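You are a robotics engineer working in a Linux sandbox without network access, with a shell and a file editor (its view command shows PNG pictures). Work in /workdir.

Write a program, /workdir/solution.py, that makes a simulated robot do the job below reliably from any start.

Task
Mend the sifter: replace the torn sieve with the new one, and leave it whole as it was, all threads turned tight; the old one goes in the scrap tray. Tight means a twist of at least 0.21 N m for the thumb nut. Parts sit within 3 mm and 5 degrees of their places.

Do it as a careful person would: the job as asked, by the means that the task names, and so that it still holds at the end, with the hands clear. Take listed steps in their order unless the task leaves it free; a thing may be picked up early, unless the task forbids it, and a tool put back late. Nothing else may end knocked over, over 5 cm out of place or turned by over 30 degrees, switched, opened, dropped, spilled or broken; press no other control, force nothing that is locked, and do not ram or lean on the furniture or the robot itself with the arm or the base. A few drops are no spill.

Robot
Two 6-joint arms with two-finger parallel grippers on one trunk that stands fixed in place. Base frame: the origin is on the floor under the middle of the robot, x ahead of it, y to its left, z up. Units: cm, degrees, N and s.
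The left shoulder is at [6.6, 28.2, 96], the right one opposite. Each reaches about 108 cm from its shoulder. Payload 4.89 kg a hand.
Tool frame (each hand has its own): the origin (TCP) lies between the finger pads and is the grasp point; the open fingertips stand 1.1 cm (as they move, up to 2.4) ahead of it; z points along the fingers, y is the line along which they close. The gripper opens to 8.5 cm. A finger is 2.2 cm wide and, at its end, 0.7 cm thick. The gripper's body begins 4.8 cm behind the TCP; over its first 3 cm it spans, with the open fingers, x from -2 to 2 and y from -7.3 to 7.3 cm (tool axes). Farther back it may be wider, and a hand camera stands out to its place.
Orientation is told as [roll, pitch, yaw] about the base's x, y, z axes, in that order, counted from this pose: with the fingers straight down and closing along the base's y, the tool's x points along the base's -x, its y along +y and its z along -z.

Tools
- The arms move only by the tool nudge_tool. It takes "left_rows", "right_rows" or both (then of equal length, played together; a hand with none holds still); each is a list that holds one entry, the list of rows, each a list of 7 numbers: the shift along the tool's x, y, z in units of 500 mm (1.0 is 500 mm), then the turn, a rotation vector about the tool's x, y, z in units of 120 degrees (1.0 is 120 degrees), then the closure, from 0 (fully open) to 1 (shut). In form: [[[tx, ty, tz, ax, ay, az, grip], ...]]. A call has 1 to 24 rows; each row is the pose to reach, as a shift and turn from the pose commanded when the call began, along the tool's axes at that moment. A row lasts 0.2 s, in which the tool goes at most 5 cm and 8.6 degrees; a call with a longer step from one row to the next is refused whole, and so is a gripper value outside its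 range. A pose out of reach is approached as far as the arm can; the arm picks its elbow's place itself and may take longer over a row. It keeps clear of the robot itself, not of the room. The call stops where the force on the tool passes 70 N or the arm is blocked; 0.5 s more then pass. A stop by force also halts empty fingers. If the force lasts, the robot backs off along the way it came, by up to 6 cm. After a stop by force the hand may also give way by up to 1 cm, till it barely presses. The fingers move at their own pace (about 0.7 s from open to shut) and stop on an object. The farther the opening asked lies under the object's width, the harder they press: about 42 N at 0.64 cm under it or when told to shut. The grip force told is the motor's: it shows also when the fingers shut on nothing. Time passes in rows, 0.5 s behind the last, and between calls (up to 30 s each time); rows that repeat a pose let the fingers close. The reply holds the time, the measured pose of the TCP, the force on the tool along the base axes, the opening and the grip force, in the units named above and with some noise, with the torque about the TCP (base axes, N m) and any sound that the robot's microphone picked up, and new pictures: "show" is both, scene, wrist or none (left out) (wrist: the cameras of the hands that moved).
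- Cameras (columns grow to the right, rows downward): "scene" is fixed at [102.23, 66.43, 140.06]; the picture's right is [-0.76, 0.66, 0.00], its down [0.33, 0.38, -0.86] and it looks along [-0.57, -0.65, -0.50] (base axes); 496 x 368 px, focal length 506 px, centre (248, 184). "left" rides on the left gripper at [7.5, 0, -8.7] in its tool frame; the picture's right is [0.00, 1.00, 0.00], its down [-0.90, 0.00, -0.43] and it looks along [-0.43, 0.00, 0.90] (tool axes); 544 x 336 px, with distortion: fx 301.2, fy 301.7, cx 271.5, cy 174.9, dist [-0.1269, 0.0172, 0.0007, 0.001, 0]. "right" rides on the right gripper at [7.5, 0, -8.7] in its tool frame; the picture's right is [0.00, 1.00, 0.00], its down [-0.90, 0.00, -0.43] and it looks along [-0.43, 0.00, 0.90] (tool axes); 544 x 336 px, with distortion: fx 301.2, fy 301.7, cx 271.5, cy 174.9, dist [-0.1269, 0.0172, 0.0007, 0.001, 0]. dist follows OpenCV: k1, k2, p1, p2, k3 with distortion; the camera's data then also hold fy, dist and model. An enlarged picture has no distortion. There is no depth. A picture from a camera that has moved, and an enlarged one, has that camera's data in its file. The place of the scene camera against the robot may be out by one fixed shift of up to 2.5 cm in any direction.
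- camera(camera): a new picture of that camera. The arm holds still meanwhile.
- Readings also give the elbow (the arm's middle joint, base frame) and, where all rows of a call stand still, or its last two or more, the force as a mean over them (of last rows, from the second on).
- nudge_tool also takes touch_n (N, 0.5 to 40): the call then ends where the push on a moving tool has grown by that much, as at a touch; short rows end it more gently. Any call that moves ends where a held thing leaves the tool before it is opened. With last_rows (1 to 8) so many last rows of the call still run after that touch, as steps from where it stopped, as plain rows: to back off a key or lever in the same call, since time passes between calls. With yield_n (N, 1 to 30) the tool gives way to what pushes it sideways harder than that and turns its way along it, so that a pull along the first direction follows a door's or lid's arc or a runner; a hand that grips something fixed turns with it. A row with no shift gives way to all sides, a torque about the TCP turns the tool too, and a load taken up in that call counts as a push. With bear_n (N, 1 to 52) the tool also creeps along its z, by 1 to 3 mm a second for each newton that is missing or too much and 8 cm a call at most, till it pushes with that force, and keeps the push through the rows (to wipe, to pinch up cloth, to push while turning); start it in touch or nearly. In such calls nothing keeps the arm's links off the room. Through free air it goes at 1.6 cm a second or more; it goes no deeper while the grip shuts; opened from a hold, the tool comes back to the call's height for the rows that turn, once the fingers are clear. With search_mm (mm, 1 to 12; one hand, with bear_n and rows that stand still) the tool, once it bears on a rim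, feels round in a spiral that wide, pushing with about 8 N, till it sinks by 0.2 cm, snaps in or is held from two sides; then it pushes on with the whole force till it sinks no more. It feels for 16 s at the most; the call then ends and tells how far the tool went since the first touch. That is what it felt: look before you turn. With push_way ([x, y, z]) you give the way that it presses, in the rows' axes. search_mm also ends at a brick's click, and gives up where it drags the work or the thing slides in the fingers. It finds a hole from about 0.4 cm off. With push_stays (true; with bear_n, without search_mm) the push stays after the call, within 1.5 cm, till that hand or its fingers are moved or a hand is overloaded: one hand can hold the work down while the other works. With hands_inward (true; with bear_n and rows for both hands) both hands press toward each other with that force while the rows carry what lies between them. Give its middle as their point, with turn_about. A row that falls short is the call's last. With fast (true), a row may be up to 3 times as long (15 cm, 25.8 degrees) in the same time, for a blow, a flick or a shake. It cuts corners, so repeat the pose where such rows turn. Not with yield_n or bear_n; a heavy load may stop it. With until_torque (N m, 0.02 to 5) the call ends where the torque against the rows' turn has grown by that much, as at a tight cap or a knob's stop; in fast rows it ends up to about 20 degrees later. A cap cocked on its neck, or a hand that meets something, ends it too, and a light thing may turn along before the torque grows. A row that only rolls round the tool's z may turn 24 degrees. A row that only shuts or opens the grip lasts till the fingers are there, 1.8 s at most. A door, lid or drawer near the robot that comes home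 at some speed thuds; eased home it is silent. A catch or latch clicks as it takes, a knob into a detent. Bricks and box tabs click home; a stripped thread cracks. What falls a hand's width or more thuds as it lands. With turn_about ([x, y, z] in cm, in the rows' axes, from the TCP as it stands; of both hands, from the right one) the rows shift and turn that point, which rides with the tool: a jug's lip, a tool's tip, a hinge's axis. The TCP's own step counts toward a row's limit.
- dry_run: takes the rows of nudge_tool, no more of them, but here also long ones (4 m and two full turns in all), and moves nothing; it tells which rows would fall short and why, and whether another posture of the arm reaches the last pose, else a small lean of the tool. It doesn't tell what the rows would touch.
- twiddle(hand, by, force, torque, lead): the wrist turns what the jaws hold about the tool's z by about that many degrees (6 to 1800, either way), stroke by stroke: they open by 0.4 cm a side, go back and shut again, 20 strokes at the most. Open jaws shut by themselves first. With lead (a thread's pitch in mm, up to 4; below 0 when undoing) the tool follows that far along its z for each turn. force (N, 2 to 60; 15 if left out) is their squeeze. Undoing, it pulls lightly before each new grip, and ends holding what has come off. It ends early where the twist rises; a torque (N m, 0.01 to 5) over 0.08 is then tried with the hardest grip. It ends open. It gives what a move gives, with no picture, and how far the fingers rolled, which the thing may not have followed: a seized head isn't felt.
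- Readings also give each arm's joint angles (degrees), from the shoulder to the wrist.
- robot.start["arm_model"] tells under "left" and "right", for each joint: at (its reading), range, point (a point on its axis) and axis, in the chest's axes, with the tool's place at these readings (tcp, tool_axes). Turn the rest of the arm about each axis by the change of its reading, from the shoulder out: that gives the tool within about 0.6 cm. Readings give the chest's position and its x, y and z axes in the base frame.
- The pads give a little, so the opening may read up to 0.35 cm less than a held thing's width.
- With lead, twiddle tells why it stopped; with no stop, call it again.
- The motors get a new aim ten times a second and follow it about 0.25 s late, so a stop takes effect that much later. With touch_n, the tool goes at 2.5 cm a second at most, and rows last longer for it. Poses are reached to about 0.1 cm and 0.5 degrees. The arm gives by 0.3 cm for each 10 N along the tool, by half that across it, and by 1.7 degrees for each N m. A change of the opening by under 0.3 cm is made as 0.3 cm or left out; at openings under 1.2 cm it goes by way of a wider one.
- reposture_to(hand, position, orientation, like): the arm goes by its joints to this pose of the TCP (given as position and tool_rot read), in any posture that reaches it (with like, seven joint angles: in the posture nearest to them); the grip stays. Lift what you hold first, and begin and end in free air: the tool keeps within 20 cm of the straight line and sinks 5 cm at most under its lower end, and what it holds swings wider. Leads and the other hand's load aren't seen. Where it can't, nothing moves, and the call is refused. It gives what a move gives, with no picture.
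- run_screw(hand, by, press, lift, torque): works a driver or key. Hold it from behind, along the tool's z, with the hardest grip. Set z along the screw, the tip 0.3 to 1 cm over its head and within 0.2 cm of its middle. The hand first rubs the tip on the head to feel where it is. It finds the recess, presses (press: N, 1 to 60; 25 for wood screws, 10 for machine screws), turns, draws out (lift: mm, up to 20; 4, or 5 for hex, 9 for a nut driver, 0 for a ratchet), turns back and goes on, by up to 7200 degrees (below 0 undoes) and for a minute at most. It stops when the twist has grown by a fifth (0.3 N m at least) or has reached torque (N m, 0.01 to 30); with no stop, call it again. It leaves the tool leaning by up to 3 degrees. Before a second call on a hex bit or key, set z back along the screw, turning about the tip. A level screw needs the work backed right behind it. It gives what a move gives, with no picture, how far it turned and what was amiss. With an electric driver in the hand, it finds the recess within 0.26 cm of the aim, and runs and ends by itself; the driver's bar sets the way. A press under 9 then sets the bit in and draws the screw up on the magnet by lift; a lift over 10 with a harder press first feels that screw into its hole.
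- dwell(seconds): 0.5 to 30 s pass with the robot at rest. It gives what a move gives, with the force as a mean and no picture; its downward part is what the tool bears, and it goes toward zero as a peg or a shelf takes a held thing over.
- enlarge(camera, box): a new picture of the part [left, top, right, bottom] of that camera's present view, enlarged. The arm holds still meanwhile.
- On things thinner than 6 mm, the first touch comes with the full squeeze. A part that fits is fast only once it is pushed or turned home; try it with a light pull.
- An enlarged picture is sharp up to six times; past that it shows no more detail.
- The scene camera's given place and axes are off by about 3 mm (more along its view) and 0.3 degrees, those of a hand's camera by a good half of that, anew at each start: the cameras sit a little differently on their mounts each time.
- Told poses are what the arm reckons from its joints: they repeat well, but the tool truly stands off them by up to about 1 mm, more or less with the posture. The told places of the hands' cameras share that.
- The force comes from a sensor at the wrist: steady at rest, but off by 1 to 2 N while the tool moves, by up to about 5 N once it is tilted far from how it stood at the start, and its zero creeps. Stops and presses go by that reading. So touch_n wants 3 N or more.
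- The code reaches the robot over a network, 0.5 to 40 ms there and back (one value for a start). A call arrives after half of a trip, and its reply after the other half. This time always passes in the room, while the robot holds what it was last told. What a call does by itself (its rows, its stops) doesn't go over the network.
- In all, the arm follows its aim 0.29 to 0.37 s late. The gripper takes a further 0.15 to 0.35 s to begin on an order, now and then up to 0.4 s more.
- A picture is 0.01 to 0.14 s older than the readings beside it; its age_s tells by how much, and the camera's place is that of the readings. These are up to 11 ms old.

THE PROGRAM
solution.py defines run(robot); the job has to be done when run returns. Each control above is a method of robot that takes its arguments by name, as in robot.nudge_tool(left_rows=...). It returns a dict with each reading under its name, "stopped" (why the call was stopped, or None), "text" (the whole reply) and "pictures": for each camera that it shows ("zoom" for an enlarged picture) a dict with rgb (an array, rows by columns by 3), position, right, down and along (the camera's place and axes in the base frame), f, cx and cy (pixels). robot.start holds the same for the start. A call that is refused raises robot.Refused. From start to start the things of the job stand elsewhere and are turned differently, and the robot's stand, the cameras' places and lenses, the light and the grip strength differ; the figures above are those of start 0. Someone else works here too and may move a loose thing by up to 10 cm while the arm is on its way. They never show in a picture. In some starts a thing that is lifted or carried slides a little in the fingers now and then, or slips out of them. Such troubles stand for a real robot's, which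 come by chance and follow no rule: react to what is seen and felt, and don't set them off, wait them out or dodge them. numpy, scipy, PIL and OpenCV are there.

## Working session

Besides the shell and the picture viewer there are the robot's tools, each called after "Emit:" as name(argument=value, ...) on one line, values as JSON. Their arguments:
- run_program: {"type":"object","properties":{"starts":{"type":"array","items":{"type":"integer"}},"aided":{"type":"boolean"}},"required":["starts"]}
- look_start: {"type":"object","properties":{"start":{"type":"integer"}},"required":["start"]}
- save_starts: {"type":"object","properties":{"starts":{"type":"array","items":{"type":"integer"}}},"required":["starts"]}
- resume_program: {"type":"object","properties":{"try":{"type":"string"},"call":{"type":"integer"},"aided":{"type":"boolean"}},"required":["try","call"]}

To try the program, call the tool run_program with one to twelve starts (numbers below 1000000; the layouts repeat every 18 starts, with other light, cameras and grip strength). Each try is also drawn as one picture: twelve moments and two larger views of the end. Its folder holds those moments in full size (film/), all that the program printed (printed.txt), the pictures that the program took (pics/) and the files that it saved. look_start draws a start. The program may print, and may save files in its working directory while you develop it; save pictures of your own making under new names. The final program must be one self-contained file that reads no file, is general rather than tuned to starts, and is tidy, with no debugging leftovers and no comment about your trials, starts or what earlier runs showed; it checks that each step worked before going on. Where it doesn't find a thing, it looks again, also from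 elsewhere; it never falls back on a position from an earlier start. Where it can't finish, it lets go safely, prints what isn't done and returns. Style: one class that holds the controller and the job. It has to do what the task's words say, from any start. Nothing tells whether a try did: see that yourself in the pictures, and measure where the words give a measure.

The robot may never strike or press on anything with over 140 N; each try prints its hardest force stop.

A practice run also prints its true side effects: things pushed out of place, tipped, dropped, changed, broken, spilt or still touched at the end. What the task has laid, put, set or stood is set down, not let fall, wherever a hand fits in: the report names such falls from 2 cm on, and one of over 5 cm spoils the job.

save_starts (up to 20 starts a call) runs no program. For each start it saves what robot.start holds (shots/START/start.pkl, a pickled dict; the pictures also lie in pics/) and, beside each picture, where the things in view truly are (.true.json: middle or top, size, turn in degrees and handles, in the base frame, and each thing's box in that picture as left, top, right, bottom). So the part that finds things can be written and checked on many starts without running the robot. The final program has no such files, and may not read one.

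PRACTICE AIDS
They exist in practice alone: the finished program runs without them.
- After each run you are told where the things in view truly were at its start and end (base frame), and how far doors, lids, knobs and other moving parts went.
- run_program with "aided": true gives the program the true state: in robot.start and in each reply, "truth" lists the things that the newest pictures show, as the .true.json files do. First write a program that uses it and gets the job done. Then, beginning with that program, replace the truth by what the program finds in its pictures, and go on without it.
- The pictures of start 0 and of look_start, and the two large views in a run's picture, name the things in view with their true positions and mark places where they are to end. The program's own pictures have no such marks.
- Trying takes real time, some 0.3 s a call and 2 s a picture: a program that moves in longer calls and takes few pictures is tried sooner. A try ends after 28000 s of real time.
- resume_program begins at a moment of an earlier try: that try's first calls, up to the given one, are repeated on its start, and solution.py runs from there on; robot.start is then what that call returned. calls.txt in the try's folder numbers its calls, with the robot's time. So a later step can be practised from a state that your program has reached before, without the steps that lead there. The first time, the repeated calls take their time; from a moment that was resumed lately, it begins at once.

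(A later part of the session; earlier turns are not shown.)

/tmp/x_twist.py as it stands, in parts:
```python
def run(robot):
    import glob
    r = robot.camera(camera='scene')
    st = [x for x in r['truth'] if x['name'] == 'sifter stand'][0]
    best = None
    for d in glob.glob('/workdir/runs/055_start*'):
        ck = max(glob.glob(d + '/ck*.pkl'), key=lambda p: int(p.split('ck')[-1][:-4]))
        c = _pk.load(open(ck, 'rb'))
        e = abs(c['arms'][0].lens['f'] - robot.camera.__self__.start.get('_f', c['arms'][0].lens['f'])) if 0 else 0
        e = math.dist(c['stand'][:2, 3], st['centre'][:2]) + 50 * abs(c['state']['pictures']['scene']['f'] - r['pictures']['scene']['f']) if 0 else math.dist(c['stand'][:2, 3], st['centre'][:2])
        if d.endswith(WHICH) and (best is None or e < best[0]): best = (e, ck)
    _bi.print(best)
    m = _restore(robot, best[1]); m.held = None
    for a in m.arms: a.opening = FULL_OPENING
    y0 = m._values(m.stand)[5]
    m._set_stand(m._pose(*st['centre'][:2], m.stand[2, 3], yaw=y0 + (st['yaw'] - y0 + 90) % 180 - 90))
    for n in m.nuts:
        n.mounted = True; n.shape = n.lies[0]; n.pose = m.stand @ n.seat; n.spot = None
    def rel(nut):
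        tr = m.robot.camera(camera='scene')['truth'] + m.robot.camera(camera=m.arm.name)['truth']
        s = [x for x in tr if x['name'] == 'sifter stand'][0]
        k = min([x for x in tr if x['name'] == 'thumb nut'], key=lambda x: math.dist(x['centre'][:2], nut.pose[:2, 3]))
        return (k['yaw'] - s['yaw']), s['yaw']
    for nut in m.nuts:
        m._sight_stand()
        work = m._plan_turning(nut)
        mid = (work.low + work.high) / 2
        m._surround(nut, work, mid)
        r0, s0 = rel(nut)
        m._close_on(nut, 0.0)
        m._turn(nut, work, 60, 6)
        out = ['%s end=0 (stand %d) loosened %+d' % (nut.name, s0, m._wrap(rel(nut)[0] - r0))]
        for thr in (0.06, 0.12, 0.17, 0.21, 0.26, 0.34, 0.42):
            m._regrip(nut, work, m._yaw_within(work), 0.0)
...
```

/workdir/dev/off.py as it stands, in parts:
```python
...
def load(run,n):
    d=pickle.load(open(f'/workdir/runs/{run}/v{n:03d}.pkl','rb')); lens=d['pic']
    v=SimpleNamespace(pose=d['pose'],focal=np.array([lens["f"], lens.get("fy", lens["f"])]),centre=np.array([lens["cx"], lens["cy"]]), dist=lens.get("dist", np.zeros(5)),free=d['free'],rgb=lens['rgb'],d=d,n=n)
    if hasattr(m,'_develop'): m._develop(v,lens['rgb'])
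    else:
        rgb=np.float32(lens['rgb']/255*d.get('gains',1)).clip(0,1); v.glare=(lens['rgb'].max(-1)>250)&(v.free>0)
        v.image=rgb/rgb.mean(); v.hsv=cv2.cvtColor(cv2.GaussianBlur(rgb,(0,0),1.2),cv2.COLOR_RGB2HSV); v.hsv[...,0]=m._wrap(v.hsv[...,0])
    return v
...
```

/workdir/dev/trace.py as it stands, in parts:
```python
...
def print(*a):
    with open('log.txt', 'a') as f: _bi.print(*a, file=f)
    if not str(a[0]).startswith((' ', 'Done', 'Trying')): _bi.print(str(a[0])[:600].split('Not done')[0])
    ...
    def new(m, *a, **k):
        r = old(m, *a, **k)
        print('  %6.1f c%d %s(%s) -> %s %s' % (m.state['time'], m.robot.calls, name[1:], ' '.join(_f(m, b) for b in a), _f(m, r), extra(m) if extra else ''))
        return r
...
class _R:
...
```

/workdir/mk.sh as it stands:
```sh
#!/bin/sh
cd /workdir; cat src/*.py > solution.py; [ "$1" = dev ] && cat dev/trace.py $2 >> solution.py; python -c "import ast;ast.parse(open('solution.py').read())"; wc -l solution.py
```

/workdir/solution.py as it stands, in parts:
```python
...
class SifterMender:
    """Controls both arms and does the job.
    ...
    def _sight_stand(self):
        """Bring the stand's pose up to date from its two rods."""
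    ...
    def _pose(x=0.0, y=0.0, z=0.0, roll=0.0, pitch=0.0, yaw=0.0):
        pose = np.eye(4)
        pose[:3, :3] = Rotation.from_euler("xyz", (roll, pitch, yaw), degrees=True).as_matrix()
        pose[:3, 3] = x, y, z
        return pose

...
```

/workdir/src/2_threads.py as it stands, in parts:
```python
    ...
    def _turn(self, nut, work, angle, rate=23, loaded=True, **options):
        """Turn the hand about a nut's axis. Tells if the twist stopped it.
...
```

Emit:
run_program(starts=[9000,9001,9002,9003,9004,9005,9006,9007,9008,9009,9010,9011])

```text
start 9000: the program ran to its end; ended at 912 s after 496 calls; force stops 0; side effects: none; picture: runs/063_start9000/film.png
truly, at the start (base frame, cm): sifter stand middle [55.7, 17.3, 86.0], turned -62.0 degrees; sieve pan middle [55.7, 17.3, 79.7], turned -62.0 degrees; blue sieve middle [55.7, 17.3, 82.9], turned -62.0 degrees; new sieve middle [36.6, 32.4, 77.9], turned -114.0 degrees; red sieve middle [55.7, 17.3, 89.3], turned -62.0 degrees; sieve lid middle [55.7, 17.3, 92.2], turned -62.0 degrees; clamp bar middle [55.7, 17.3, 94.4], turned -62.0 degrees; thumb nut middle [51.8, 24.4, 95.9], turned -62.0 degrees; thumb nut middle [59.5, 10.3, 95.9], turned -62.0 degrees; torn sieve middle [55.7, 17.3, 86.1], turned -62.0 degrees; scrap tray top [79.9, -5.0, 76.4], turned -45.0 degrees
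truly, at the end (base frame, cm): sifter stand middle [55.8, 17.5, 86.0], turned -62.0 degrees; sieve pan middle [55.9, 17.5, 79.7], turned -61.0 degrees; blue sieve middle [55.9, 17.5, 82.9], turned -61.0 degrees; new sieve middle [55.9, 17.5, 86.2], turned -175.0 degrees; red sieve middle [55.9, 17.5, 89.4], turned -60.0 degrees; sieve lid middle [56.0, 17.5, 92.3], turned -61.0 degrees; clamp bar middle [55.8, 17.5, 94.5], turned -62.0 degrees; thumb nut middle [52.0, 24.5, 95.9], turned 39.0 degrees; thumb nut middle [59.6, 10.4, 96.0], turned 52.0 degrees; torn sieve middle [79.7, -5.0, 78.3], turned -16.0 degrees; scrap tray top [79.9, -5.0, 76.4], turned -45.0 degrees
Done: find the sifter, the new sieve and the tray
Done: unscrew the first nut
Done: unscrew the second nut
Done: take off the clamp bar
Trying again to take off the lid: the lid has slipped out of the fingers
Done: take off the lid
Done: take off the upper sieve
Done: put the torn sieve in the tray
Done: put on the new sieve
Done: put on the upper sieve
Done: put on the lid
Done: put on the clamp bar
Done: screw the first nut tight
Done: screw the second nut tight

start 9001: the program ran to its end; ended at 912 s after 523 calls; force stops 0; side effects: none; picture: runs/063_start9001/film.png
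truly, at the start (base frame, cm): sifter stand middle [83.1, 21.3, 86.0], turned -122.0 degrees; sieve pan middle [83.1, 21.3, 79.7], turned -122.0 degrees; blue sieve middle [83.1, 21.3, 82.9], turned -122.0 degrees; new sieve middle [60.6, 24.7, 77.9], turned 167.0 degrees; red sieve middle [83.1, 21.3, 89.3], turned -122.0 degrees; sieve lid middle [83.1, 21.3, 92.2], turned -122.0 degrees; clamp bar middle [83.1, 21.3, 94.4], turned -122.0 degrees; thumb nut middle [87.4, 28.1, 95.9], turned -122.0 degrees; thumb nut middle [78.8, 14.6, 95.9], turned -122.0 degrees; torn sieve middle [83.1, 21.3, 86.1], turned -122.0 degrees; scrap tray top [94.0, -12.0, 76.4], turned -45.0 degrees
truly, at the end (base frame, cm): sifter stand middle [83.2, 21.5, 86.0], turned -123.0 degrees; sieve pan middle [83.1, 21.4, 79.7], turned -123.0 degrees; blue sieve middle [83.2, 21.4, 82.9], turned -123.0 degrees; new sieve middle [83.2, 21.4, 86.1], turned -136.0 degrees; red sieve middle [83.2, 21.4, 89.3], turned -123.0 degrees; sieve lid middle [83.2, 21.4, 92.2], turned -122.0 degrees; clamp bar middle [83.3, 21.5, 94.4], turned -122.0 degrees; thumb nut middle [87.5, 28.2, 95.9], turned -36.0 degrees; thumb nut middle [78.9, 14.7, 95.9], turned -35.0 degrees; torn sieve middle [93.8, -12.2, 78.3], turned -97.0 degrees
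Done: find the sifter, the new sieve and the tray
Done: unscrew the first nut
Done: unscrew the second nut
Done: take off the clamp bar
Done: take off the lid
Done: take off the upper sieve
Done: put the torn sieve in the tray
Done: put on the new sieve
Done: put on the upper sieve
Done: put on the lid
Done: put on the clamp bar
Done: screw the first nut tight
Done: screw the second nut tight

start 9002: the program ran to its end; ended at 892 s after 487 calls; force stops 0; side effects: none; picture: runs/063_start9002/film.png
truly, at the start (base frame, cm): sifter stand middle [66.5, 19.6, 86.0], turned -53.0 degrees; sieve pan middle [66.5, 19.6, 79.7], turned -53.0 degrees; blue sieve middle [66.5, 19.6, 82.9], turned -53.0 degrees; new sieve middle [50.2, 37.3, 77.9], turned 60.0 degrees; red sieve middle [66.5, 19.6, 89.3], turned -53.0 degrees; sieve lid middle [66.5, 19.6, 92.2], turned -53.0 degrees; clamp bar middle [66.5, 19.6, 94.4], turned -53.0 degrees; thumb nut middle [61.7, 26.0, 95.9], turned -53.0 degrees; thumb nut middle [71.4, 13.3, 95.9], turned -53.0 degrees; torn sieve middle [66.5, 19.6, 86.1], turned -53.0 degrees; scrap tray top [87.0, -5.0, 76.4], turned -45.0 degrees
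truly, at the end (base frame, cm): sifter stand middle [66.5, 19.7, 86.0], turned -54.0 degrees; sieve pan middle [66.4, 19.7, 79.7], turned -53.0 degrees; blue sieve middle [66.4, 19.7, 82.9], turned -53.0 degrees; new sieve middle [66.4, 19.7, 86.1], turned 8.0 degrees; red sieve middle [66.4, 19.7, 89.3], turned -53.0 degrees; sieve lid middle [66.4, 19.8, 92.2], turned -53.0 degrees; clamp bar middle [66.6, 19.7, 94.5], turned -53.0 degrees; thumb nut middle [61.7, 26.1, 95.9], turned 36.0 degrees; thumb nut middle [71.2, 13.2, 96.0], turned 61.0 degrees; torn sieve middle [87.0, -4.6, 78.3], turned -136.0 degrees; scrap tray top [87.0, -5.0, 76.4], turned -45.0 degrees
Done: find the sifter, the new sieve and the tray
Done: unscrew the first nut
Done: unscrew the second nut
Done: take off the clamp bar
Done: take off the lid
Done: take off the upper sieve
Done: put the torn sieve in the tray
Done: put on the new sieve
Done: put on the upper sieve
Done: put on the lid
Done: put on the clamp bar
Done: screw the first nut tight
Done: screw the second nut tight

start 9003: the program ran to its end; ended at 857 s after 485 calls; force stops 0; side effects: none; picture: runs/063_start9003/film.png
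truly, at the start (base frame, cm): sifter stand middle [56.5, 10.3, 86.0], turned -14.0 degrees; sieve pan middle [56.5, 10.3, 79.7], turned -14.0 degrees; blue sieve middle [56.5, 10.3, 82.9], turned -14.0 degrees; new sieve middle [68.1, 35.9, 77.9], turned -71.0 degrees; red sieve middle [56.5, 10.3, 89.3], turned -14.0 degrees; sieve lid middle [56.5, 10.3, 92.2], turned -14.0 degrees; clamp bar middle [56.5, 10.3, 94.4], turned -14.0 degrees; thumb nut middle [48.7, 12.2, 95.9], turned -14.0 degrees; thumb nut middle [64.3, 8.4, 95.9], turned -14.0 degrees; torn sieve middle [56.5, 10.3, 86.1], turned -14.0 degrees; scrap tray top [79.9, -5.0, 76.4], turned -45.0 degrees
truly, at the end (base frame, cm): sifter stand middle [56.5, 10.1, 86.0], turned -14.0 degrees; sieve pan middle [56.4, 10.2, 79.7], turned -15.0 degrees; blue sieve middle [56.4, 10.2, 82.9], turned -15.0 degrees; new sieve middle [56.4, 10.2, 86.1], turned -88.0 degrees; red sieve middle [56.4, 10.2, 89.3], turned -15.0 degrees; sieve lid middle [56.4, 10.1, 92.2], turned -14.0 degrees; clamp bar middle [56.4, 10.1, 94.5], turned -14.0 degrees; thumb nut middle [48.7, 12.1, 96.0], turned 94.0 degrees; thumb nut middle [64.2, 8.1, 96.0], turned 100.0 degrees; torn sieve middle [79.5, -4.8, 78.3], turned -36.0 degrees; scrap tray top [79.9, -5.0, 76.4], turned -45.0 degrees
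Done: find the sifter, the new sieve and the tray
Done: unscrew the first nut
Done: unscrew the second nut
Done: take off the clamp bar
Done: take off the lid
Done: take off the upper sieve
Done: put the torn sieve in the tray
Done: put on the new sieve
Done: put on the upper sieve
Done: put on the lid
Done: put on the clamp bar
Done: screw the first nut tight
Done: screw the second nut tight

start 9004: the program ran to its end; ended at 857 s after 485 calls; force stops 0; side effects: none; picture: runs/063_start9004/film.png
truly, at the start (base frame, cm): sifter stand middle [61.1, 11.4, 86.0], turned -112.0 degrees; sieve pan middle [61.1, 11.4, 79.7], turned -112.0 degrees; blue sieve middle [61.1, 11.4, 82.9], turned -112.0 degrees; new sieve middle [40.4, 22.3, 77.9], turned -3.0 degrees; red sieve middle [61.1, 11.4, 89.3], turned -112.0 degrees; sieve lid middle [61.1, 11.4, 92.2], turned -112.0 degrees; clamp bar middle [61.1, 11.4, 94.4], turned -112.0 degrees; thumb nut middle [64.1, 18.8, 95.9], turned -112.0 degrees; thumb nut middle [58.2, 3.9, 95.9], turned -112.0 degrees; torn sieve middle [61.1, 11.4, 86.1], turned -112.0 degrees; scrap tray top [79.9, -12.0, 76.4], turned -45.0 degrees; scrap tray middle [79.9, -12.0, 77.5], turned -45.0 degrees
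truly, at the end (base frame, cm): sifter stand middle [61.3, 11.5, 86.0], turned -111.0 degrees; sieve pan middle [61.3, 11.6, 79.7], turned -112.0 degrees; blue sieve middle [61.3, 11.6, 82.9], turned -112.0 degrees; new sieve middle [61.3, 11.6, 86.1], turned 66.0 degrees; red sieve middle [61.3, 11.6, 89.3], turned -112.0 degrees; sieve lid middle [61.3, 11.7, 92.2], turned -112.0 degrees; clamp bar middle [61.3, 11.6, 94.4], turned -111.0 degrees; thumb nut middle [64.2, 19.0, 95.9], turned -28.0 degrees; thumb nut middle [58.4, 4.1, 95.9], turned -21.0 degrees; torn sieve middle [79.9, -11.7, 78.3], turned -175.0 degrees; scrap tray top [79.9, -12.0, 76.4], turned -45.0 degrees
Done: find the sifter, the new sieve and the tray
Done: unscrew the first nut
Done: unscrew the second nut
Done: take off the clamp bar
Done: take off the lid
Done: take off the upper sieve
Done: put the torn sieve in the tray
Done: put on the new sieve
Done: put on the upper sieve
Done: put on the lid
Done: put on the clamp bar
Done: screw the first nut tight
Done: screw the second nut tight

start 9005: the program ran to its end; ended at 929 s after 505 calls; force stops 0; side effects: none; picture: runs/063_start9005/film.png
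truly, at the start (base frame, cm): sifter stand middle [65.0, 9.4, 86.0], turned -31.0 degrees; sieve pan middle [65.0, 9.4, 79.7], turned -31.0 degrees; blue sieve middle [65.0, 9.4, 82.9], turned -31.0 degrees; new sieve middle [49.8, 29.5, 77.9], turned -17.0 degrees; red sieve middle [65.0, 9.4, 89.3], turned -31.0 degrees; sieve lid middle [65.0, 9.4, 92.2], turned -31.0 degrees; clamp bar middle [65.0, 9.4, 94.4], turned -31.0 degrees; thumb nut middle [58.1, 13.5, 95.9], turned -31.0 degrees; thumb nut middle [71.9, 5.3, 95.9], turned -31.0 degrees; torn sieve middle [65.0, 9.4, 86.1], turned -31.0 degrees; scrap tray top [87.0, -5.0, 76.4], turned -45.0 degrees
truly, at the end (base frame, cm): sifter stand middle [64.9, 9.2, 86.0], turned -31.0 degrees; sieve pan middle [64.9, 9.3, 79.7], turned -31.0 degrees; blue sieve middle [64.8, 9.3, 82.9], turned -31.0 degrees; new sieve middle [64.8, 9.3, 86.1], turned -48.0 degrees; red sieve middle [64.8, 9.3, 89.3], turned -31.0 degrees; sieve lid middle [64.8, 9.3, 92.2], turned -31.0 degrees; clamp bar middle [65.0, 9.1, 94.4], turned -31.0 degrees; thumb nut middle [58.0, 13.3, 95.9], turned 55.0 degrees; thumb nut middle [71.8, 5.1, 95.9], turned 53.0 degrees; torn sieve middle [86.8, -5.0, 78.3], turned 26.0 degrees; scrap tray top [87.0, -5.0, 76.4], turned -45.0 degrees
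Done: find the sifter, the new sieve and the tray
Done: unscrew the first nut
Done: unscrew the second nut
Done: take off the clamp bar
Done: take off the lid
Done: take off the upper sieve
Done: put the torn sieve in the tray
Done: put on the new sieve
Done: put on the upper sieve
Done: put on the lid
Done: put on the clamp bar
Done: screw the first nut tight
Done: screw the second nut tight

start 9006: the program ran to its end; ended at 942 s after 524 calls; force stops 0; side effects: none; picture: runs/063_start9006/film.png
truly, at the start (base frame, cm): sifter stand middle [74.5, 17.3, 86.0], turned -101.0 degrees; sieve pan middle [74.5, 17.3, 79.7], turned -101.0 degrees; blue sieve middle [74.5, 17.3, 82.9], turned -101.0 degrees; new sieve middle [66.9, 40.7, 77.9], turned -91.0 degrees; red sieve middle [74.5, 17.3, 89.3], turned -101.0 degrees; sieve lid middle [74.5, 17.3, 92.2], turned -101.0 degrees; clamp bar middle [74.5, 17.3, 94.4], turned -101.0 degrees; thumb nut middle [76.0, 25.2, 95.9], turned -101.0 degrees; thumb nut middle [73.0, 9.5, 95.9], turned -101.0 degrees; torn sieve middle [74.5, 17.3, 86.1], turned -101.0 degrees; scrap tray top [101.1, -5.0, 76.4], turned -45.0 degrees
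truly, at the end (base frame, cm): sifter stand middle [74.6, 17.5, 86.0], turned -100.0 degrees; sieve pan middle [74.5, 17.5, 79.7], turned -99.0 degrees; blue sieve middle [74.5, 17.5, 82.9], turned -99.0 degrees; new sieve middle [74.5, 17.5, 86.1], turned -11.0 degrees; red sieve middle [74.5, 17.6, 89.3], turned -100.0 degrees; sieve lid middle [74.5, 17.6, 92.2], turned -99.0 degrees; clamp bar middle [74.6, 17.5, 94.4], turned -100.0 degrees; thumb nut middle [76.0, 25.4, 95.9], turned -17.0 degrees; thumb nut middle [73.2, 9.6, 95.9], turned -17.0 degrees; torn sieve middle [100.6, -5.0, 78.3], turned -124.0 degrees; scrap tray top [101.1, -5.0, 76.4], turned -45.0 degrees
Done: find the sifter, the new sieve and the tray
Done: unscrew the first nut
Done: unscrew the second nut
Done: take off the clamp bar
Done: take off the lid
Done: take off the upper sieve
Done: put the torn sieve in the tray
Done: put on the new sieve
Done: put on the upper sieve
Done: put on the lid
Done: put on the clamp bar
Done: screw the first nut tight
Done: screw the second nut tight

start 9007: the program ran to its end; ended at 944 s after 523 calls; force stops 0; side effects: none; picture: runs/063_start9007/film.png
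truly, at the start (base frame, cm): sifter stand middle [80.9, 12.7, 86.0], turned -100.0 degrees; sieve pan middle [80.9, 12.7, 79.7], turned -100.0 degrees; blue sieve middle [80.9, 12.7, 82.9], turned -100.0 degrees; new sieve middle [61.4, 25.7, 77.9], turned -5.0 degrees; red sieve middle [80.9, 12.7, 89.3], turned -100.0 degrees; sieve lid middle [80.9, 12.7, 92.2], turned -100.0 degrees; clamp bar middle [80.9, 12.7, 94.4], turned -100.0 degrees; thumb nut middle [82.3, 20.6, 95.9], turned -100.0 degrees; thumb nut middle [79.5, 4.8, 95.9], turned -100.0 degrees; torn sieve middle [80.9, 12.7, 86.1], turned -100.0 degrees; scrap tray top [101.1, -5.0, 76.4], turned -45.0 degrees
truly, at the end (base frame, cm): sifter stand middle [81.1, 12.7, 86.0], turned -101.0 degrees; sieve pan middle [81.1, 12.7, 79.7], turned -101.0 degrees; blue sieve middle [81.1, 12.7, 82.9], turned -101.0 degrees; new sieve middle [81.1, 12.7, 86.2], turned 76.0 degrees; red sieve middle [81.1, 12.6, 89.4], turned -102.0 degrees; sieve lid middle [81.1, 12.7, 92.2], turned -100.0 degrees; clamp bar middle [81.1, 12.7, 94.4], turned -101.0 degrees; thumb nut middle [82.6, 20.5, 95.9], turned -19.0 degrees; thumb nut middle [79.5, 4.8, 95.9], turned -15.0 degrees; torn sieve middle [100.6, -5.2, 78.3], turned -133.0 degrees; scrap tray top [101.1, -5.0, 76.4], turned -45.0 degrees
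Done: find the sifter, the new sieve and the tray
Done: unscrew the first nut
Done: unscrew the second nut
Done: take off the clamp bar
Done: take off the lid
Done: take off the upper sieve
Done: put the torn sieve in the tray
Done: put on the new sieve
Done: put on the upper sieve
Done: put on the lid
Done: put on the clamp bar
Done: screw the first nut tight
Done: screw the second nut tight

start 9008: the program ran to its end; ended at 989 s after 510 calls; force stops 0; side effects: none; picture: runs/063_start9008/film.png
truly, at the start (base frame, cm): sifter stand middle [64.7, 14.8, 86.0], turned 3.0 degrees; sieve pan middle [64.7, 14.8, 79.7], turned 3.0 degrees; blue sieve middle [64.7, 14.8, 82.9], turned 3.0 degrees; new sieve middle [42.6, 26.3, 77.9], turned -178.0 degrees; red sieve middle [64.7, 14.8, 89.3], turned 3.0 degrees; sieve lid middle [64.7, 14.8, 92.2], turned 3.0 degrees; clamp bar middle [64.7, 14.8, 94.4], turned 3.0 degrees; thumb nut middle [56.7, 14.3, 95.9], turned 3.0 degrees; thumb nut middle [72.6, 15.2, 95.9], turned 3.0 degrees; torn sieve middle [64.7, 14.8, 86.1], turned 3.0 degrees; scrap tray top [79.9, -5.0, 76.4], turned -45.0 degrees
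truly, at the end (base frame, cm): sifter stand middle [64.6, 14.6, 86.0], turned 4.0 degrees; sieve pan middle [64.6, 14.5, 79.7], turned 4.0 degrees; blue sieve middle [64.6, 14.5, 82.9], turned 4.0 degrees; new sieve middle [64.6, 14.5, 86.1], turned -174.0 degrees; red sieve middle [64.6, 14.5, 89.4], turned 33.0 degrees; sieve lid middle [64.6, 14.5, 92.2], turned 6.0 degrees; clamp bar middle [64.6, 14.5, 94.5], turned 4.0 degrees; thumb nut middle [56.6, 14.0, 96.0], turned 114.0 degrees; thumb nut middle [72.6, 15.1, 95.9], turned -139.0 degrees; torn sieve middle [79.7, -4.9, 78.3], turned -15.0 degrees; scrap tray top [79.9, -5.0, 76.4], turned -45.0 degrees
Done: find the sifter, the new sieve and the tray
Done: unscrew the first nut
Done: unscrew the second nut
Done: take off the clamp bar
Done: take off the lid
Done: take off the upper sieve
Done: put the torn sieve in the tray
Done: put on the new sieve
Trying again to put on the upper sieve: the upper sieve is not where it was
Done: put on the upper sieve
Done: put on the lid
Done: put on the clamp bar
Done: screw the first nut tight
Trying again to screw the second nut tight: the second nut has slipped out of the fingers
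Done: screw the second nut tight

start 9009: the program ran to its end; ended at 903 s after 520 calls; force stops 0; side effects: none; picture: runs/063_start9009/film.png
truly, at the start (base frame, cm): sifter stand middle [86.1, 20.0, 86.0], turned -79.0 degrees; sieve pan middle [86.1, 20.0, 79.7], turned -79.0 degrees; blue sieve middle [86.1, 20.0, 82.9], turned -79.0 degrees; new sieve middle [66.0, 31.1, 77.9], turned 165.0 degrees; red sieve middle [86.1, 20.0, 89.3], turned -79.0 degrees; sieve lid middle [86.1, 20.0, 92.2], turned -79.0 degrees; clamp bar middle [86.1, 20.0, 94.4], turned -79.0 degrees; thumb nut middle [84.5, 27.9, 95.9], turned -79.0 degrees; thumb nut middle [87.6, 12.2, 95.9], turned -79.0 degrees; torn sieve middle [86.1, 20.0, 86.1], turned -79.0 degrees; scrap tray top [94.0, -5.0, 76.4], turned -45.0 degrees
truly, at the end (base frame, cm): sifter stand middle [86.1, 19.4, 86.0], turned -81.0 degrees; sieve pan middle [85.9, 19.3, 79.7], turned -81.0 degrees; blue sieve middle [85.9, 19.3, 82.9], turned -81.0 degrees; new sieve middle [85.9, 19.3, 86.1], turned 84.0 degrees; red sieve middle [85.9, 19.3, 89.3], turned -82.0 degrees; sieve lid middle [86.0, 19.4, 92.2], turned -81.0 degrees; clamp bar middle [86.0, 19.4, 94.4], turned -81.0 degrees; thumb nut middle [84.8, 27.3, 95.9], turned 7.0 degrees; thumb nut middle [87.3, 11.5, 95.9], turned 8.0 degrees; torn sieve middle [93.9, -4.8, 78.3], turned -52.0 degrees; scrap tray top [94.0, -5.0, 76.4], turned -45.0 degrees
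Done: find the sifter, the new sieve and the tray
Done: unscrew the first nut
Done: unscrew the second nut
Done: take off the clamp bar
Done: take off the lid
Done: take off the upper sieve
Done: put the torn sieve in the tray
Done: put on the new sieve
Done: put on the upper sieve
Done: put on the lid
Done: put on the clamp bar
Done: screw the first nut tight
Done: screw the second nut tight

start 9010: the program ran to its end; ended at 1152 s after 579 calls; force stops 0; side effects: none; picture: runs/063_start9010/film.png
truly, at the start (base frame, cm): sifter stand middle [68.3, 19.0, 86.0], turned -4.0 degrees; sieve pan middle [68.3, 19.0, 79.7], turned -4.0 degrees; blue sieve middle [68.3, 19.0, 82.9], turned -4.0 degrees; new sieve middle [58.0, 35.9, 77.9], turned -125.0 degrees; red sieve middle [68.3, 19.0, 89.3], turned -4.0 degrees; sieve lid middle [68.3, 19.0, 92.2], turned -4.0 degrees; clamp bar middle [68.3, 19.0, 94.4], turned -4.0 degrees; thumb nut middle [60.3, 19.6, 95.9], turned -4.0 degrees; thumb nut middle [76.3, 18.4, 95.9], turned -4.0 degrees; torn sieve middle [68.3, 19.0, 86.1], turned -4.0 degrees; scrap tray top [83.4, -1.4, 76.4], turned -45.0 degrees
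truly, at the end (base frame, cm): sifter stand middle [68.2, 19.2, 86.0], turned -5.0 degrees; sieve pan middle [68.1, 19.3, 79.7], turned -6.0 degrees; blue sieve middle [68.1, 19.3, 82.9], turned -6.0 degrees; new sieve middle [68.1, 19.3, 86.1], turned -128.0 degrees; red sieve middle [68.2, 19.3, 89.4], turned -5.0 degrees; sieve lid middle [68.2, 19.4, 92.2], turned -4.0 degrees; clamp bar middle [68.2, 19.3, 94.5], turned -5.0 degrees; thumb nut middle [60.2, 19.9, 96.0], turned 121.0 degrees; thumb nut middle [76.2, 18.6, 95.9], turned -108.0 degrees; torn sieve middle [83.3, -1.3, 78.3], turned -36.0 degrees; scrap tray top [83.4, -1.4, 76.4], turned -45.0 degrees
Done: find the sifter, the new sieve and the tray
Done: unscrew the first nut
Trying again to unscrew the second nut: the second nut has slipped out of the fingers
Done: unscrew the second nut
Done: take off the clamp bar
Done: take off the lid
Done: take off the upper sieve
Done: put the torn sieve in the tray
Done: put on the new sieve
Done: put on the upper sieve
Done: put on the lid
Trying again to put on the clamp bar: the fingers do not get round the clamp bar
Done: put on the clamp bar
Done: screw the first nut tight
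Trying again to screw the second nut tight: the second nut has slipped out of the fingers
Trying again to screw the second nut tight: the second nut had to be turned over
Trying again to screw the second nut tight: the second nut had to be turned over
Done: screw the second nut tight

start 9011: the program ran to its end; ended at 924 s after 509 calls; force stops 0; side effects: none; picture: runs/063_start9011/film.png
truly, at the start (base frame, cm): sifter stand middle [76.6, -0.6, 86.0], turned -30.0 degrees; sieve pan middle [76.6, -0.6, 79.7], turned -30.0 degrees; blue sieve middle [76.6, -0.6, 82.9], turned -30.0 degrees; new sieve middle [55.2, 19.7, 77.9], turned 25.0 degrees; red sieve middle [76.6, -0.6, 89.3], turned -30.0 degrees; sieve lid middle [76.6, -0.6, 92.2], turned -30.0 degrees; clamp bar middle [76.6, -0.6, 94.4], turned -30.0 degrees; thumb nut middle [69.7, 3.4, 95.9], turned -30.0 degrees; thumb nut middle [83.6, -4.7, 95.9], turned -30.0 degrees; torn sieve middle [76.6, -0.6, 86.1], turned -30.0 degrees; scrap tray top [94.0, -19.1, 76.4], turned -45.0 degrees
truly, at the end (base frame, cm): sifter stand middle [76.9, -0.7, 86.0], turned -27.0 degrees; sieve pan middle [76.9, -0.8, 79.7], turned -27.0 degrees; blue sieve middle [76.9, -0.8, 82.9], turned -27.0 degrees; new sieve middle [76.9, -0.8, 86.1], turned 1.0 degrees; red sieve middle [76.9, -0.8, 89.3], turned -27.0 degrees; sieve lid middle [76.9, -0.8, 92.2], turned -28.0 degrees; clamp bar middle [76.9, -0.8, 94.4], turned -28.0 degrees; thumb nut middle [69.8, 2.9, 95.9], turned 57.0 degrees; thumb nut middle [84.1, -4.4, 95.9], turned 61.0 degrees; torn sieve middle [93.7, -19.2, 78.3], turned -14.0 degrees; scrap tray top [94.0, -19.1, 76.4], turned -45.0 degrees
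Done: find the sifter, the new sieve and the tray
Done: unscrew the first nut
Done: unscrew the second nut
Done: take off the clamp bar
Done: take off the lid
Done: take off the upper sieve
Done: put the torn sieve in the tray
Done: put on the new sieve
Done: put on the upper sieve
Done: put on the lid
Done: put on the clamp bar
Done: screw the first nut tight
Done: screw the second nut tight
```

View /workdir/runs/063_start9010/film.png

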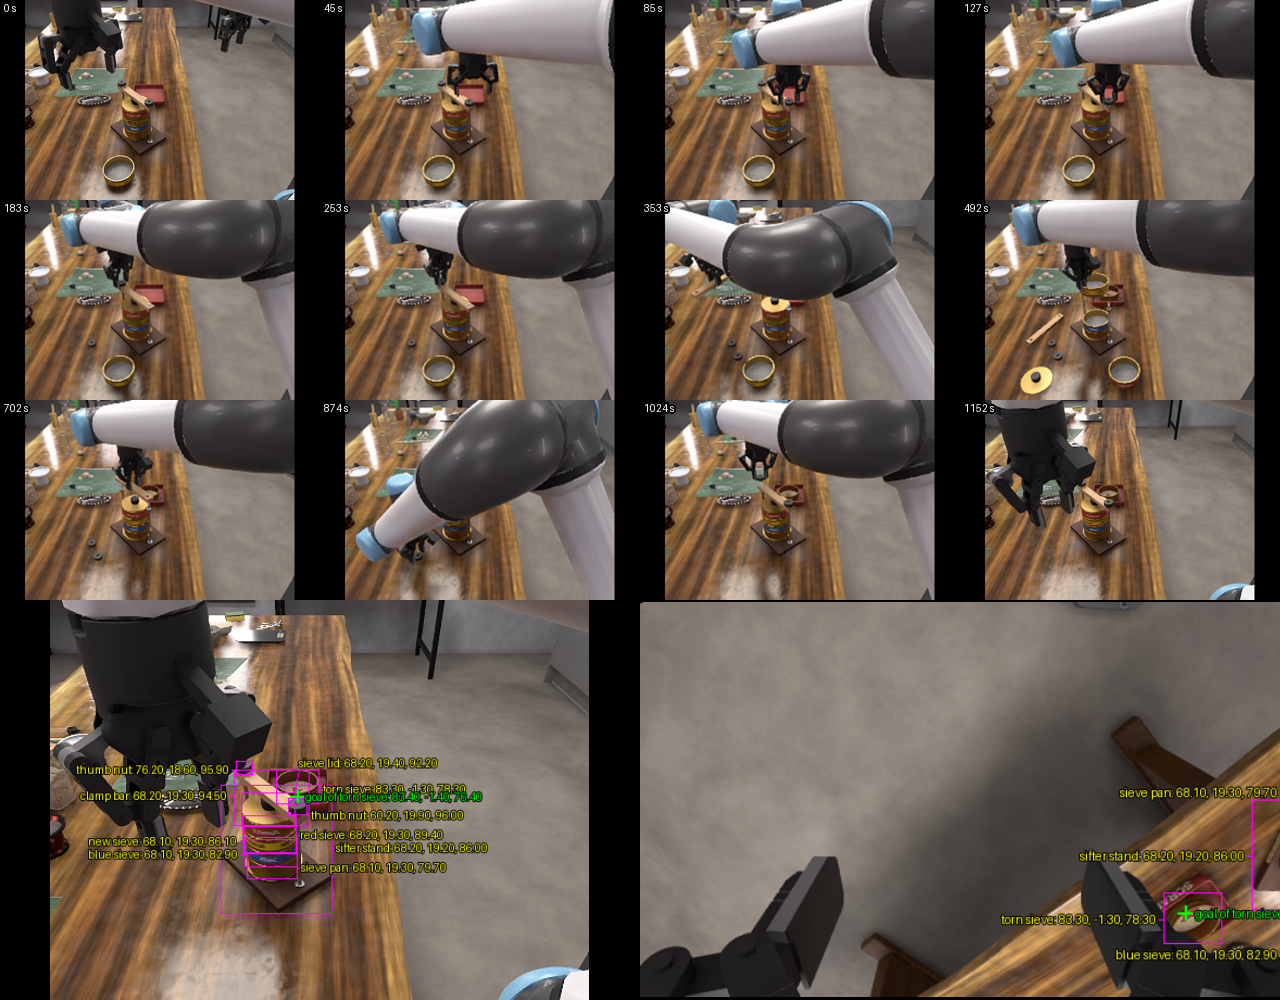

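Emit:
save_starts(starts=[9010])

```text
shots/9010: start.pkl, pics/000_scene.true.json, pics/000_right.true.json, pics/000_left.true.json
```

```bash
cd /workdir && cp solution.py /tmp/solution_063.py && rm -rf /tmp/src_063 && cp -r src /tmp/src_063 && python - <<'EOF'
s=open('/tmp/x_twist.py').read()
a=s.index("    best = None"); b=s.index("    for a in m.arms: a.opening")
s=s[:a]+'''    now = robot.start
    R = _R(robot); R.start = _pk.load(open('/workdir/shots/9010/start.pkl', 'rb'))
    m = SifterMender(R); m.state = {**R.start, **now}; m.arm = m.arms[0]
    m.stand = m._pose(yaw=st['yaw']); m.torn.mounted = False; m.new.mounted = True
'''+s[b:]
s=s.replace("        m._sight_stand()\n","")
open('/tmp/x_twist2.py','w').write(s)
EOF
./mk.sh dev /tmp/x_twist2.py; tail -1 runs/063_start9010/calls.txt
```

```text
1568 solution.py
579 1152.1 s nudge_tool
```

Emit:
resume_program(try="063_start9010", call=579, aided=true)

```text
start 9010: the program ran to its end; ended at 1346 s after 156 calls; force stops 0; side effects: none; picture: runs/065_start9010/film.png
truly, at the start (base frame, cm): sifter stand middle [68.3, 19.0, 86.0], turned -4.0 degrees; sieve pan middle [68.3, 19.0, 79.7], turned -4.0 degrees; blue sieve middle [68.3, 19.0, 82.9], turned -4.0 degrees; new sieve middle [58.0, 35.9, 77.9], turned -125.0 degrees; red sieve middle [68.3, 19.0, 89.3], turned -4.0 degrees; sieve lid middle [68.3, 19.0, 92.2], turned -4.0 degrees; clamp bar middle [68.3, 19.0, 94.4], turned -4.0 degrees; thumb nut middle [60.3, 19.6, 95.9], turned -4.0 degrees; thumb nut middle [76.3, 18.4, 95.9], turned -4.0 degrees; torn sieve middle [68.3, 19.0, 86.1], turned -4.0 degrees; scrap tray top [83.4, -1.4, 76.4], turned -45.0 degrees
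truly, at the end (base frame, cm): sifter stand middle [68.1, 19.2, 86.0], turned -6.0 degrees; sieve pan middle [68.1, 19.3, 79.7], turned -6.0 degrees; blue sieve middle [68.1, 19.3, 82.9], turned -6.0 degrees; new sieve middle [68.1, 19.3, 86.1], turned -129.0 degrees; red sieve middle [68.1, 19.3, 89.3], turned -6.0 degrees; sieve lid middle [68.1, 19.4, 92.2], turned -5.0 degrees; clamp bar middle [68.1, 19.3, 94.5], turned -6.0 degrees; thumb nut middle [60.2, 20.0, 96.0], turned 97.0 degrees; thumb nut middle [76.1, 18.4, 95.9], turned -110.0 degrees; torn sieve middle [83.3, -1.3, 78.3], turned -36.0 degrees; scrap tray top [83.4, -1.4, 76.4], turned -45.0 degrees; scrap tray middle [83.4, -1.4, 77.5], turned -45.0 degrees; oval steel dish middle [99.2, 19.3, 76.8], turned 53.0 degrees; dropper bottle middle [112.8, 17.3, 77.2], turned 126.0 degrees; incense stick middle [105.4, 47.7, 85.4], turned 45.0 degrees
first nut end=0 (stand -5) loosened +60
  thr 0.06 pre -0.03 hand -44 True rel +19 stand -6 T -0.04
  thr 0.12 pre 0.01 hand -10 True rel +10 stand -6 T -0.05
  thr 0.17 pre -0.03 hand -10 True rel +0 stand -6 T -0.11
  thr 0.21 pre -0.01 hand -2 True rel -1 stand -6 T -0.19
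  thr 0.26 pre 0.01 hand -3 True rel -4 stand -6 T -0.06
  thr 0.34 pre 0.01 hand -6 True rel -10 stand -6 T 0.04
  thr 0.42 pre -0.05 hand -17 True rel -23 stand -6 T -0.14
second nut end=0 (stand -6) loosened +57
  thr 0.06 pre 0.00 hand -27 True rel +31 stand -6 T -0.03
  thr 0.12 pre 0.01 hand -10 True rel +21 stand -6 T -0.09
  thr 0.17 pre 0.07 hand -4 True rel +17 stand -6 T -0.05
  thr 0.21 pre 0.01 hand -3 True rel +14 stand -6 T -0.04
  thr 0.26 pre 0.01 hand -4 True rel +10 stand -6 T -0.05
  thr 0.34 pre 0.06 hand -4 True rel +6 stand -6 T -0.13
  thr 0.42 pre 0.05 hand -7 True rel -1 stand -6 T -0.19
```

```bash
cd /workdir && ls runs/063_start9010 runs/063_start9010/pics | head -20; ls runs | tail -4; awk '{d=$2-p; p=$2; if ($2>770 && $2<860) printf "%s %s +%.1f %s\n",$1,$2,d,$4}' runs/063_start9010/calls.txt
```

```text
runs/063_start9010:
calls.txt
film
film.png
pics
printed.txt
solution.py

runs/063_start9010/pics:
000_left.json
000_left.png
000_right.json
000_right.png
000_scene.json
000_scene.png
004_left.json
004_left.png
007_left.json
007_left.png
009_left.json
063_start9009
063_start9010
063_start9011
065_start9010
389 771.4 +1.7 nudge_tool
390 774.8 +3.4 nudge_tool
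391 776.3 +1.5 nudge_tool
392 779.9 +3.6 nudge_tool
393 779.9 +0.0 enlarge
394 781.0 +1.1 nudge_tool
395 782.4 +1.4 nudge_tool
396 785.9 +3.5 nudge_tool
397 787.5 +1.6 nudge_tool
398 791.0 +3.5 nudge_tool
399 791.0 +0.0 enlarge
400 792.1 +1.1 nudge_tool
401 793.8 +1.7 nudge_tool
402 797.2 +3.4 nudge_tool
403 798.7 +1.5 nudge_tool
404 802.1 +3.4 nudge_tool
405 802.1 +0.0 enlarge
406 803.2 +1.1 nudge_tool
407 804.9 +1.7 nudge_tool
408 808.4 +3.5 nudge_tool
409 809.8 +1.4 nudge_tool
410 813.3 +3.5 nudge_tool
411 813.3 +0.0 enlarge
412 814.4 +1.1 nudge_tool
413 815.8 +1.4 nudge_tool
414 819.3 +3.5 nudge_tool
415 820.7 +1.4 nudge_tool
416 824.2 +3.5 nudge_tool
417 824.2 +0.0 enlarge
418 825.3 +1.1 nudge_tool
419 826.8 +1.5 nudge_tool
420 828.4 +1.6 nudge_tool
421 830.3 +1.9 nudge_tool
422 832.0 +1.7 nudge_tool
423 832.0 +0.0 enlarge
424 833.1 +1.1 nudge_tool
425 834.7 +1.6 nudge_tool
426 838.4 +3.7 nudge_tool
427 839.6 +1.2 nudge_tool
428 840.9 +1.3 nudge_tool
429 840.9 +0.0 enlarge
430 842.0 +1.1 nudge_tool
431 844.1 +2.1 nudge_tool
432 845.1 +1.0 nudge_tool
433 850.7 +5.6 nudge_tool
434 852.2 +1.5 nudge_tool
435 853.2 +1.0 nudge_tool
436 853.2 +0.0 enlarge
437 854.4 +1.2 nudge_tool
438 855.8 +1.4 nudge_tool
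439 856.9 +1.1 nudge_tool
440 858.0 +1.1 nudge_tool
441 859.4 +1.4 nudge_tool
```

```bash
cd /workdir && cat > solution.py <<'EOF'
def run(robot):
    s=robot.start
    print({k:v for k,v in s.items() if k.startswith('left') and k[5:] in ('position','tool_rot','contact_force','ft_torque','grip_width','grip_force')}, s.get('stopped'))
    t=robot.camera(camera='scene')['truth']+robot.camera(camera='left')['truth']
    print(sorted({(x['name'][:6],x['yaw'],x['tilt'],tuple(x['centre'])) for x in t if 'stand' in x['name'] or 'nut' in x['name'] or 'bar' in x['name']}))
EOF
```

```text
(no output)
```

Emit:
resume_program(try="063_start9010", call=432, aided=true)

```text
start 9010: the program ran to its end; ended at 845 s after 2 calls; force stops 0; side effects: sieve nut is still touched; picture: runs/066_start9010/film.png
truly, at the start (base frame, cm): sifter stand middle [68.3, 19.0, 86.0], turned -4.0 degrees; sieve pan middle [68.3, 19.0, 79.7], turned -4.0 degrees; blue sieve middle [68.3, 19.0, 82.9], turned -4.0 degrees; new sieve middle [58.0, 35.9, 77.9], turned -125.0 degrees; red sieve middle [68.3, 19.0, 89.3], turned -4.0 degrees; sieve lid middle [68.3, 19.0, 92.2], turned -4.0 degrees; clamp bar middle [68.3, 19.0, 94.4], turned -4.0 degrees; thumb nut middle [60.3, 19.6, 95.9], turned -4.0 degrees; thumb nut middle [76.3, 18.4, 95.9], turned -4.0 degrees; torn sieve middle [68.3, 19.0, 86.1], turned -4.0 degrees; scrap tray top [83.4, -1.4, 76.4], turned -45.0 degrees
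truly, at the end (base frame, cm): sifter stand middle [68.2, 19.3, 86.0], turned -5.0 degrees; sieve pan middle [68.1, 19.3, 79.7], turned -6.0 degrees; blue sieve middle [68.1, 19.3, 82.9], turned -6.0 degrees; new sieve middle [68.1, 19.3, 86.2], turned -131.0 degrees; red sieve middle [68.1, 19.3, 89.5], turned -6.0 degrees; sieve lid middle [68.1, 19.4, 92.3], turned -4.0 degrees; clamp bar middle [68.2, 19.3, 94.5], turned -5.0 degrees; thumb nut middle [60.2, 20.0, 96.0], turned 143.0 degrees; thumb nut middle [69.0, 36.9, 76.8], turned 99.0 degrees; torn sieve middle [83.3, -1.3, 78.3], turned -36.0 degrees; scrap tray middle [83.4, -1.4, 77.5], turned -45.0 degrees; oval steel dish middle [99.2, 19.3, 76.8], turned 53.0 degrees
{'left_position': [60.27, 19.94, 97.95], 'left_tool_rot': [0.3, 0.6, 147.6], 'left_contact_force': [0.6, -2.8, 6.0], 'left_ft_torque': [-0.17, 0.05, 0.01], 'left_grip_width': 3.0, 'left_grip_force': 37.5} None
[('clamp ', -5.0, 1, (68.2, 19.3, 94.5)), ('sifter', -5.0, 0, (68.2, 19.3, 86.0)), ('thumb ', 99.0, 0, (69.0, 36.9, 76.8)), ('thumb ', 143.0, 0, (60.2, 20.0, 96.0))]
```

Emit:
resume_program(try="063_start9010", call=433, aided=true)

```text
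start 9010: the program ran to its end; ended at 851 s after 2 calls; force stops 0; side effects: sieve nut is still touched; picture: runs/067_start9010/film.png
truly, at the start (base frame, cm): sifter stand middle [68.3, 19.0, 86.0], turned -4.0 degrees; sieve pan middle [68.3, 19.0, 79.7], turned -4.0 degrees; blue sieve middle [68.3, 19.0, 82.9], turned -4.0 degrees; new sieve middle [58.0, 35.9, 77.9], turned -125.0 degrees; red sieve middle [68.3, 19.0, 89.3], turned -4.0 degrees; sieve lid middle [68.3, 19.0, 92.2], turned -4.0 degrees; clamp bar middle [68.3, 19.0, 94.4], turned -4.0 degrees; thumb nut middle [60.3, 19.6, 95.9], turned -4.0 degrees; thumb nut middle [76.3, 18.4, 95.9], turned -4.0 degrees; torn sieve middle [68.3, 19.0, 86.1], turned -4.0 degrees; scrap tray top [83.4, -1.4, 76.4], turned -45.0 degrees
truly, at the end (base frame, cm): sifter stand middle [68.2, 19.3, 86.0], turned -5.0 degrees; sieve pan middle [68.1, 19.3, 79.7], turned -6.0 degrees; blue sieve middle [68.1, 19.3, 82.9], turned -6.0 degrees; new sieve middle [68.1, 19.3, 86.2], turned -130.0 degrees; red sieve middle [68.1, 19.3, 89.5], turned -6.0 degrees; sieve lid middle [68.1, 19.4, 92.3], turned -4.0 degrees; clamp bar middle [68.2, 19.3, 94.5], turned -5.0 degrees; thumb nut middle [60.2, 20.0, 96.0], turned 122.0 degrees; thumb nut middle [69.0, 36.9, 76.8], turned 99.0 degrees; torn sieve middle [83.3, -1.3, 78.3], turned -36.0 degrees; scrap tray middle [83.4, -1.4, 77.5], turned -45.0 degrees; oval steel dish middle [99.2, 19.3, 76.8], turned 53.0 degrees
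{'left_position': [60.25, 19.92, 97.95], 'left_tool_rot': [0.2, 0.5, 126.0], 'left_contact_force': [0.3, -0.4, 0.0], 'left_ft_torque': [-0.06, 0.01, -0.08], 'left_grip_width': 3.0, 'left_grip_force': 37.5} stopped in row 12 (left hand): the torque grew by the amount asked; the commanded pose is now the measured one
[('clamp ', -5.0, 1, (68.2, 19.3, 94.5)), ('sifter', -5.0, 0, (68.2, 19.3, 86.0)), ('thumb ', 99.0, 0, (69.0, 36.9, 76.8)), ('thumb ', 122.0, 0, (60.2, 20.0, 96.0))]
```

Emit:
resume_program(try="063_start9010", call=439, aided=true)

```text
start 9010: the program ran to its end; ended at 857 s after 2 calls; force stops 0; side effects: sieve nut is still touched; picture: runs/068_start9010/film.png
truly, at the start (base frame, cm): sifter stand middle [68.3, 19.0, 86.0], turned -4.0 degrees; sieve pan middle [68.3, 19.0, 79.7], turned -4.0 degrees; blue sieve middle [68.3, 19.0, 82.9], turned -4.0 degrees; new sieve middle [58.0, 35.9, 77.9], turned -125.0 degrees; red sieve middle [68.3, 19.0, 89.3], turned -4.0 degrees; sieve lid middle [68.3, 19.0, 92.2], turned -4.0 degrees; clamp bar middle [68.3, 19.0, 94.4], turned -4.0 degrees; thumb nut middle [60.3, 19.6, 95.9], turned -4.0 degrees; thumb nut middle [76.3, 18.4, 95.9], turned -4.0 degrees; torn sieve middle [68.3, 19.0, 86.1], turned -4.0 degrees; scrap tray top [83.4, -1.4, 76.4], turned -45.0 degrees
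truly, at the end (base frame, cm): sifter stand middle [68.2, 19.3, 86.0], turned -5.0 degrees; sieve pan middle [68.1, 19.3, 79.7], turned -6.0 degrees; blue sieve middle [68.1, 19.3, 82.9], turned -6.0 degrees; new sieve middle [68.1, 19.3, 86.2], turned -130.0 degrees; red sieve middle [68.1, 19.3, 89.5], turned -6.0 degrees; sieve lid middle [68.1, 19.4, 92.3], turned -4.0 degrees; clamp bar middle [68.2, 19.3, 94.5], turned -5.0 degrees; thumb nut middle [60.2, 20.0, 96.0], turned 122.0 degrees; thumb nut middle [69.0, 36.9, 76.8], turned 99.0 degrees; torn sieve middle [83.3, -1.3, 78.3], turned -36.0 degrees; scrap tray middle [83.4, -1.4, 77.5], turned -45.0 degrees; oval steel dish middle [99.2, 19.3, 76.8], turned 53.0 degrees
{'left_position': [60.17, 19.99, 97.95], 'left_tool_rot': [0.2, 0.0, 151.0], 'left_contact_force': [-3.0, -2.5, 6.6], 'left_ft_torque': [0.05, 0.11, 0.03], 'left_grip_width': 3.0, 'left_grip_force': 37.5} None
[('clamp ', -5.0, 1, (68.2, 19.3, 94.5)), ('sifter', -5.0, 0, (68.2, 19.3, 86.0)), ('thumb ', 99.0, 0, (69.0, 36.9, 76.8)), ('thumb ', 122.0, 0, (60.2, 20.0, 96.0))]
```

Emit:
resume_program(try="063_start9010", call=440, aided=true)

```text
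start 9010: the program ran to its end; ended at 858 s after 2 calls; force stops 0; side effects: sieve nut is still touched; picture: runs/069_start9010/film.png
truly, at the start (base frame, cm): sifter stand middle [68.3, 19.0, 86.0], turned -4.0 degrees; sieve pan middle [68.3, 19.0, 79.7], turned -4.0 degrees; blue sieve middle [68.3, 19.0, 82.9], turned -4.0 degrees; new sieve middle [58.0, 35.9, 77.9], turned -125.0 degrees; red sieve middle [68.3, 19.0, 89.3], turned -4.0 degrees; sieve lid middle [68.3, 19.0, 92.2], turned -4.0 degrees; clamp bar middle [68.3, 19.0, 94.4], turned -4.0 degrees; thumb nut middle [60.3, 19.6, 95.9], turned -4.0 degrees; thumb nut middle [76.3, 18.4, 95.9], turned -4.0 degrees; torn sieve middle [68.3, 19.0, 86.1], turned -4.0 degrees; scrap tray top [83.4, -1.4, 76.4], turned -45.0 degrees
truly, at the end (base frame, cm): sifter stand middle [68.2, 19.3, 86.0], turned -5.0 degrees; sieve pan middle [68.1, 19.3, 79.7], turned -6.0 degrees; blue sieve middle [68.1, 19.3, 82.9], turned -6.0 degrees; new sieve middle [68.1, 19.3, 86.2], turned -130.0 degrees; red sieve middle [68.1, 19.3, 89.5], turned -6.0 degrees; sieve lid middle [68.1, 19.4, 92.3], turned -4.0 degrees; clamp bar middle [68.2, 19.3, 94.5], turned -5.0 degrees; thumb nut middle [60.2, 20.0, 96.0], turned 121.0 degrees; thumb nut middle [69.0, 36.9, 76.8], turned 99.0 degrees; torn sieve middle [83.3, -1.3, 78.3], turned -36.0 degrees; scrap tray middle [83.4, -1.4, 77.5], turned -45.0 degrees; oval steel dish middle [99.2, 19.3, 76.8], turned 53.0 degrees
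{'left_position': [60.19, 19.98, 97.95], 'left_tool_rot': [0.3, 0.1, 149.1], 'left_contact_force': [0.0, -1.1, 1.1], 'left_ft_torque': [-0.06, 0.06, -0.24], 'left_grip_width': 3.0, 'left_grip_force': 37.5} stopped in row 3 (left hand): the torque grew by the amount asked; the commanded pose is now the measured one
[('clamp ', -5.0, 1, (68.2, 19.3, 94.5)), ('sifter', -5.0, 0, (68.2, 19.3, 86.0)), ('thumb ', 99.0, 0, (69.0, 36.9, 76.8)), ('thumb ', 120.0, 0, (60.2, 20.0, 96.0))]
```

```bash
cd /workdir && python - <<'EOF'
s=open('/tmp/x_twist2.py').read()
s=s.replace("        m._turn(nut, work, 60, 6)\n","").replace("(0.06, 0.12, 0.17, 0.21, 0.26, 0.34, 0.42)","(0.12, 0.17, 0.21, 0.26, 0.30, 0.34, 0.42)")
open('/tmp/x_twist3.py','w').write(s)
EOF
./mk.sh dev /tmp/x_twist3.py; grep CK runs/055_start8040/log.txt
```

```text
1567 solution.py
  CK 0 find the sifter, the new sieve and the tray
  CK 13 unscrew the first nut
  CK 90 unscrew the second nut
  CK 160 take off the clamp bar
  CK 178 take off the lid
  CK 197 take off the upper sieve
  CK 216 put the torn sieve in the tray
  CK 257 put on the new sieve
  CK 280 put on the upper sieve
  CK 302 put on the lid
  CK 324 put on the clamp bar
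  CK 349 screw the first nut tight
  CK 430 screw the second nut tight
```

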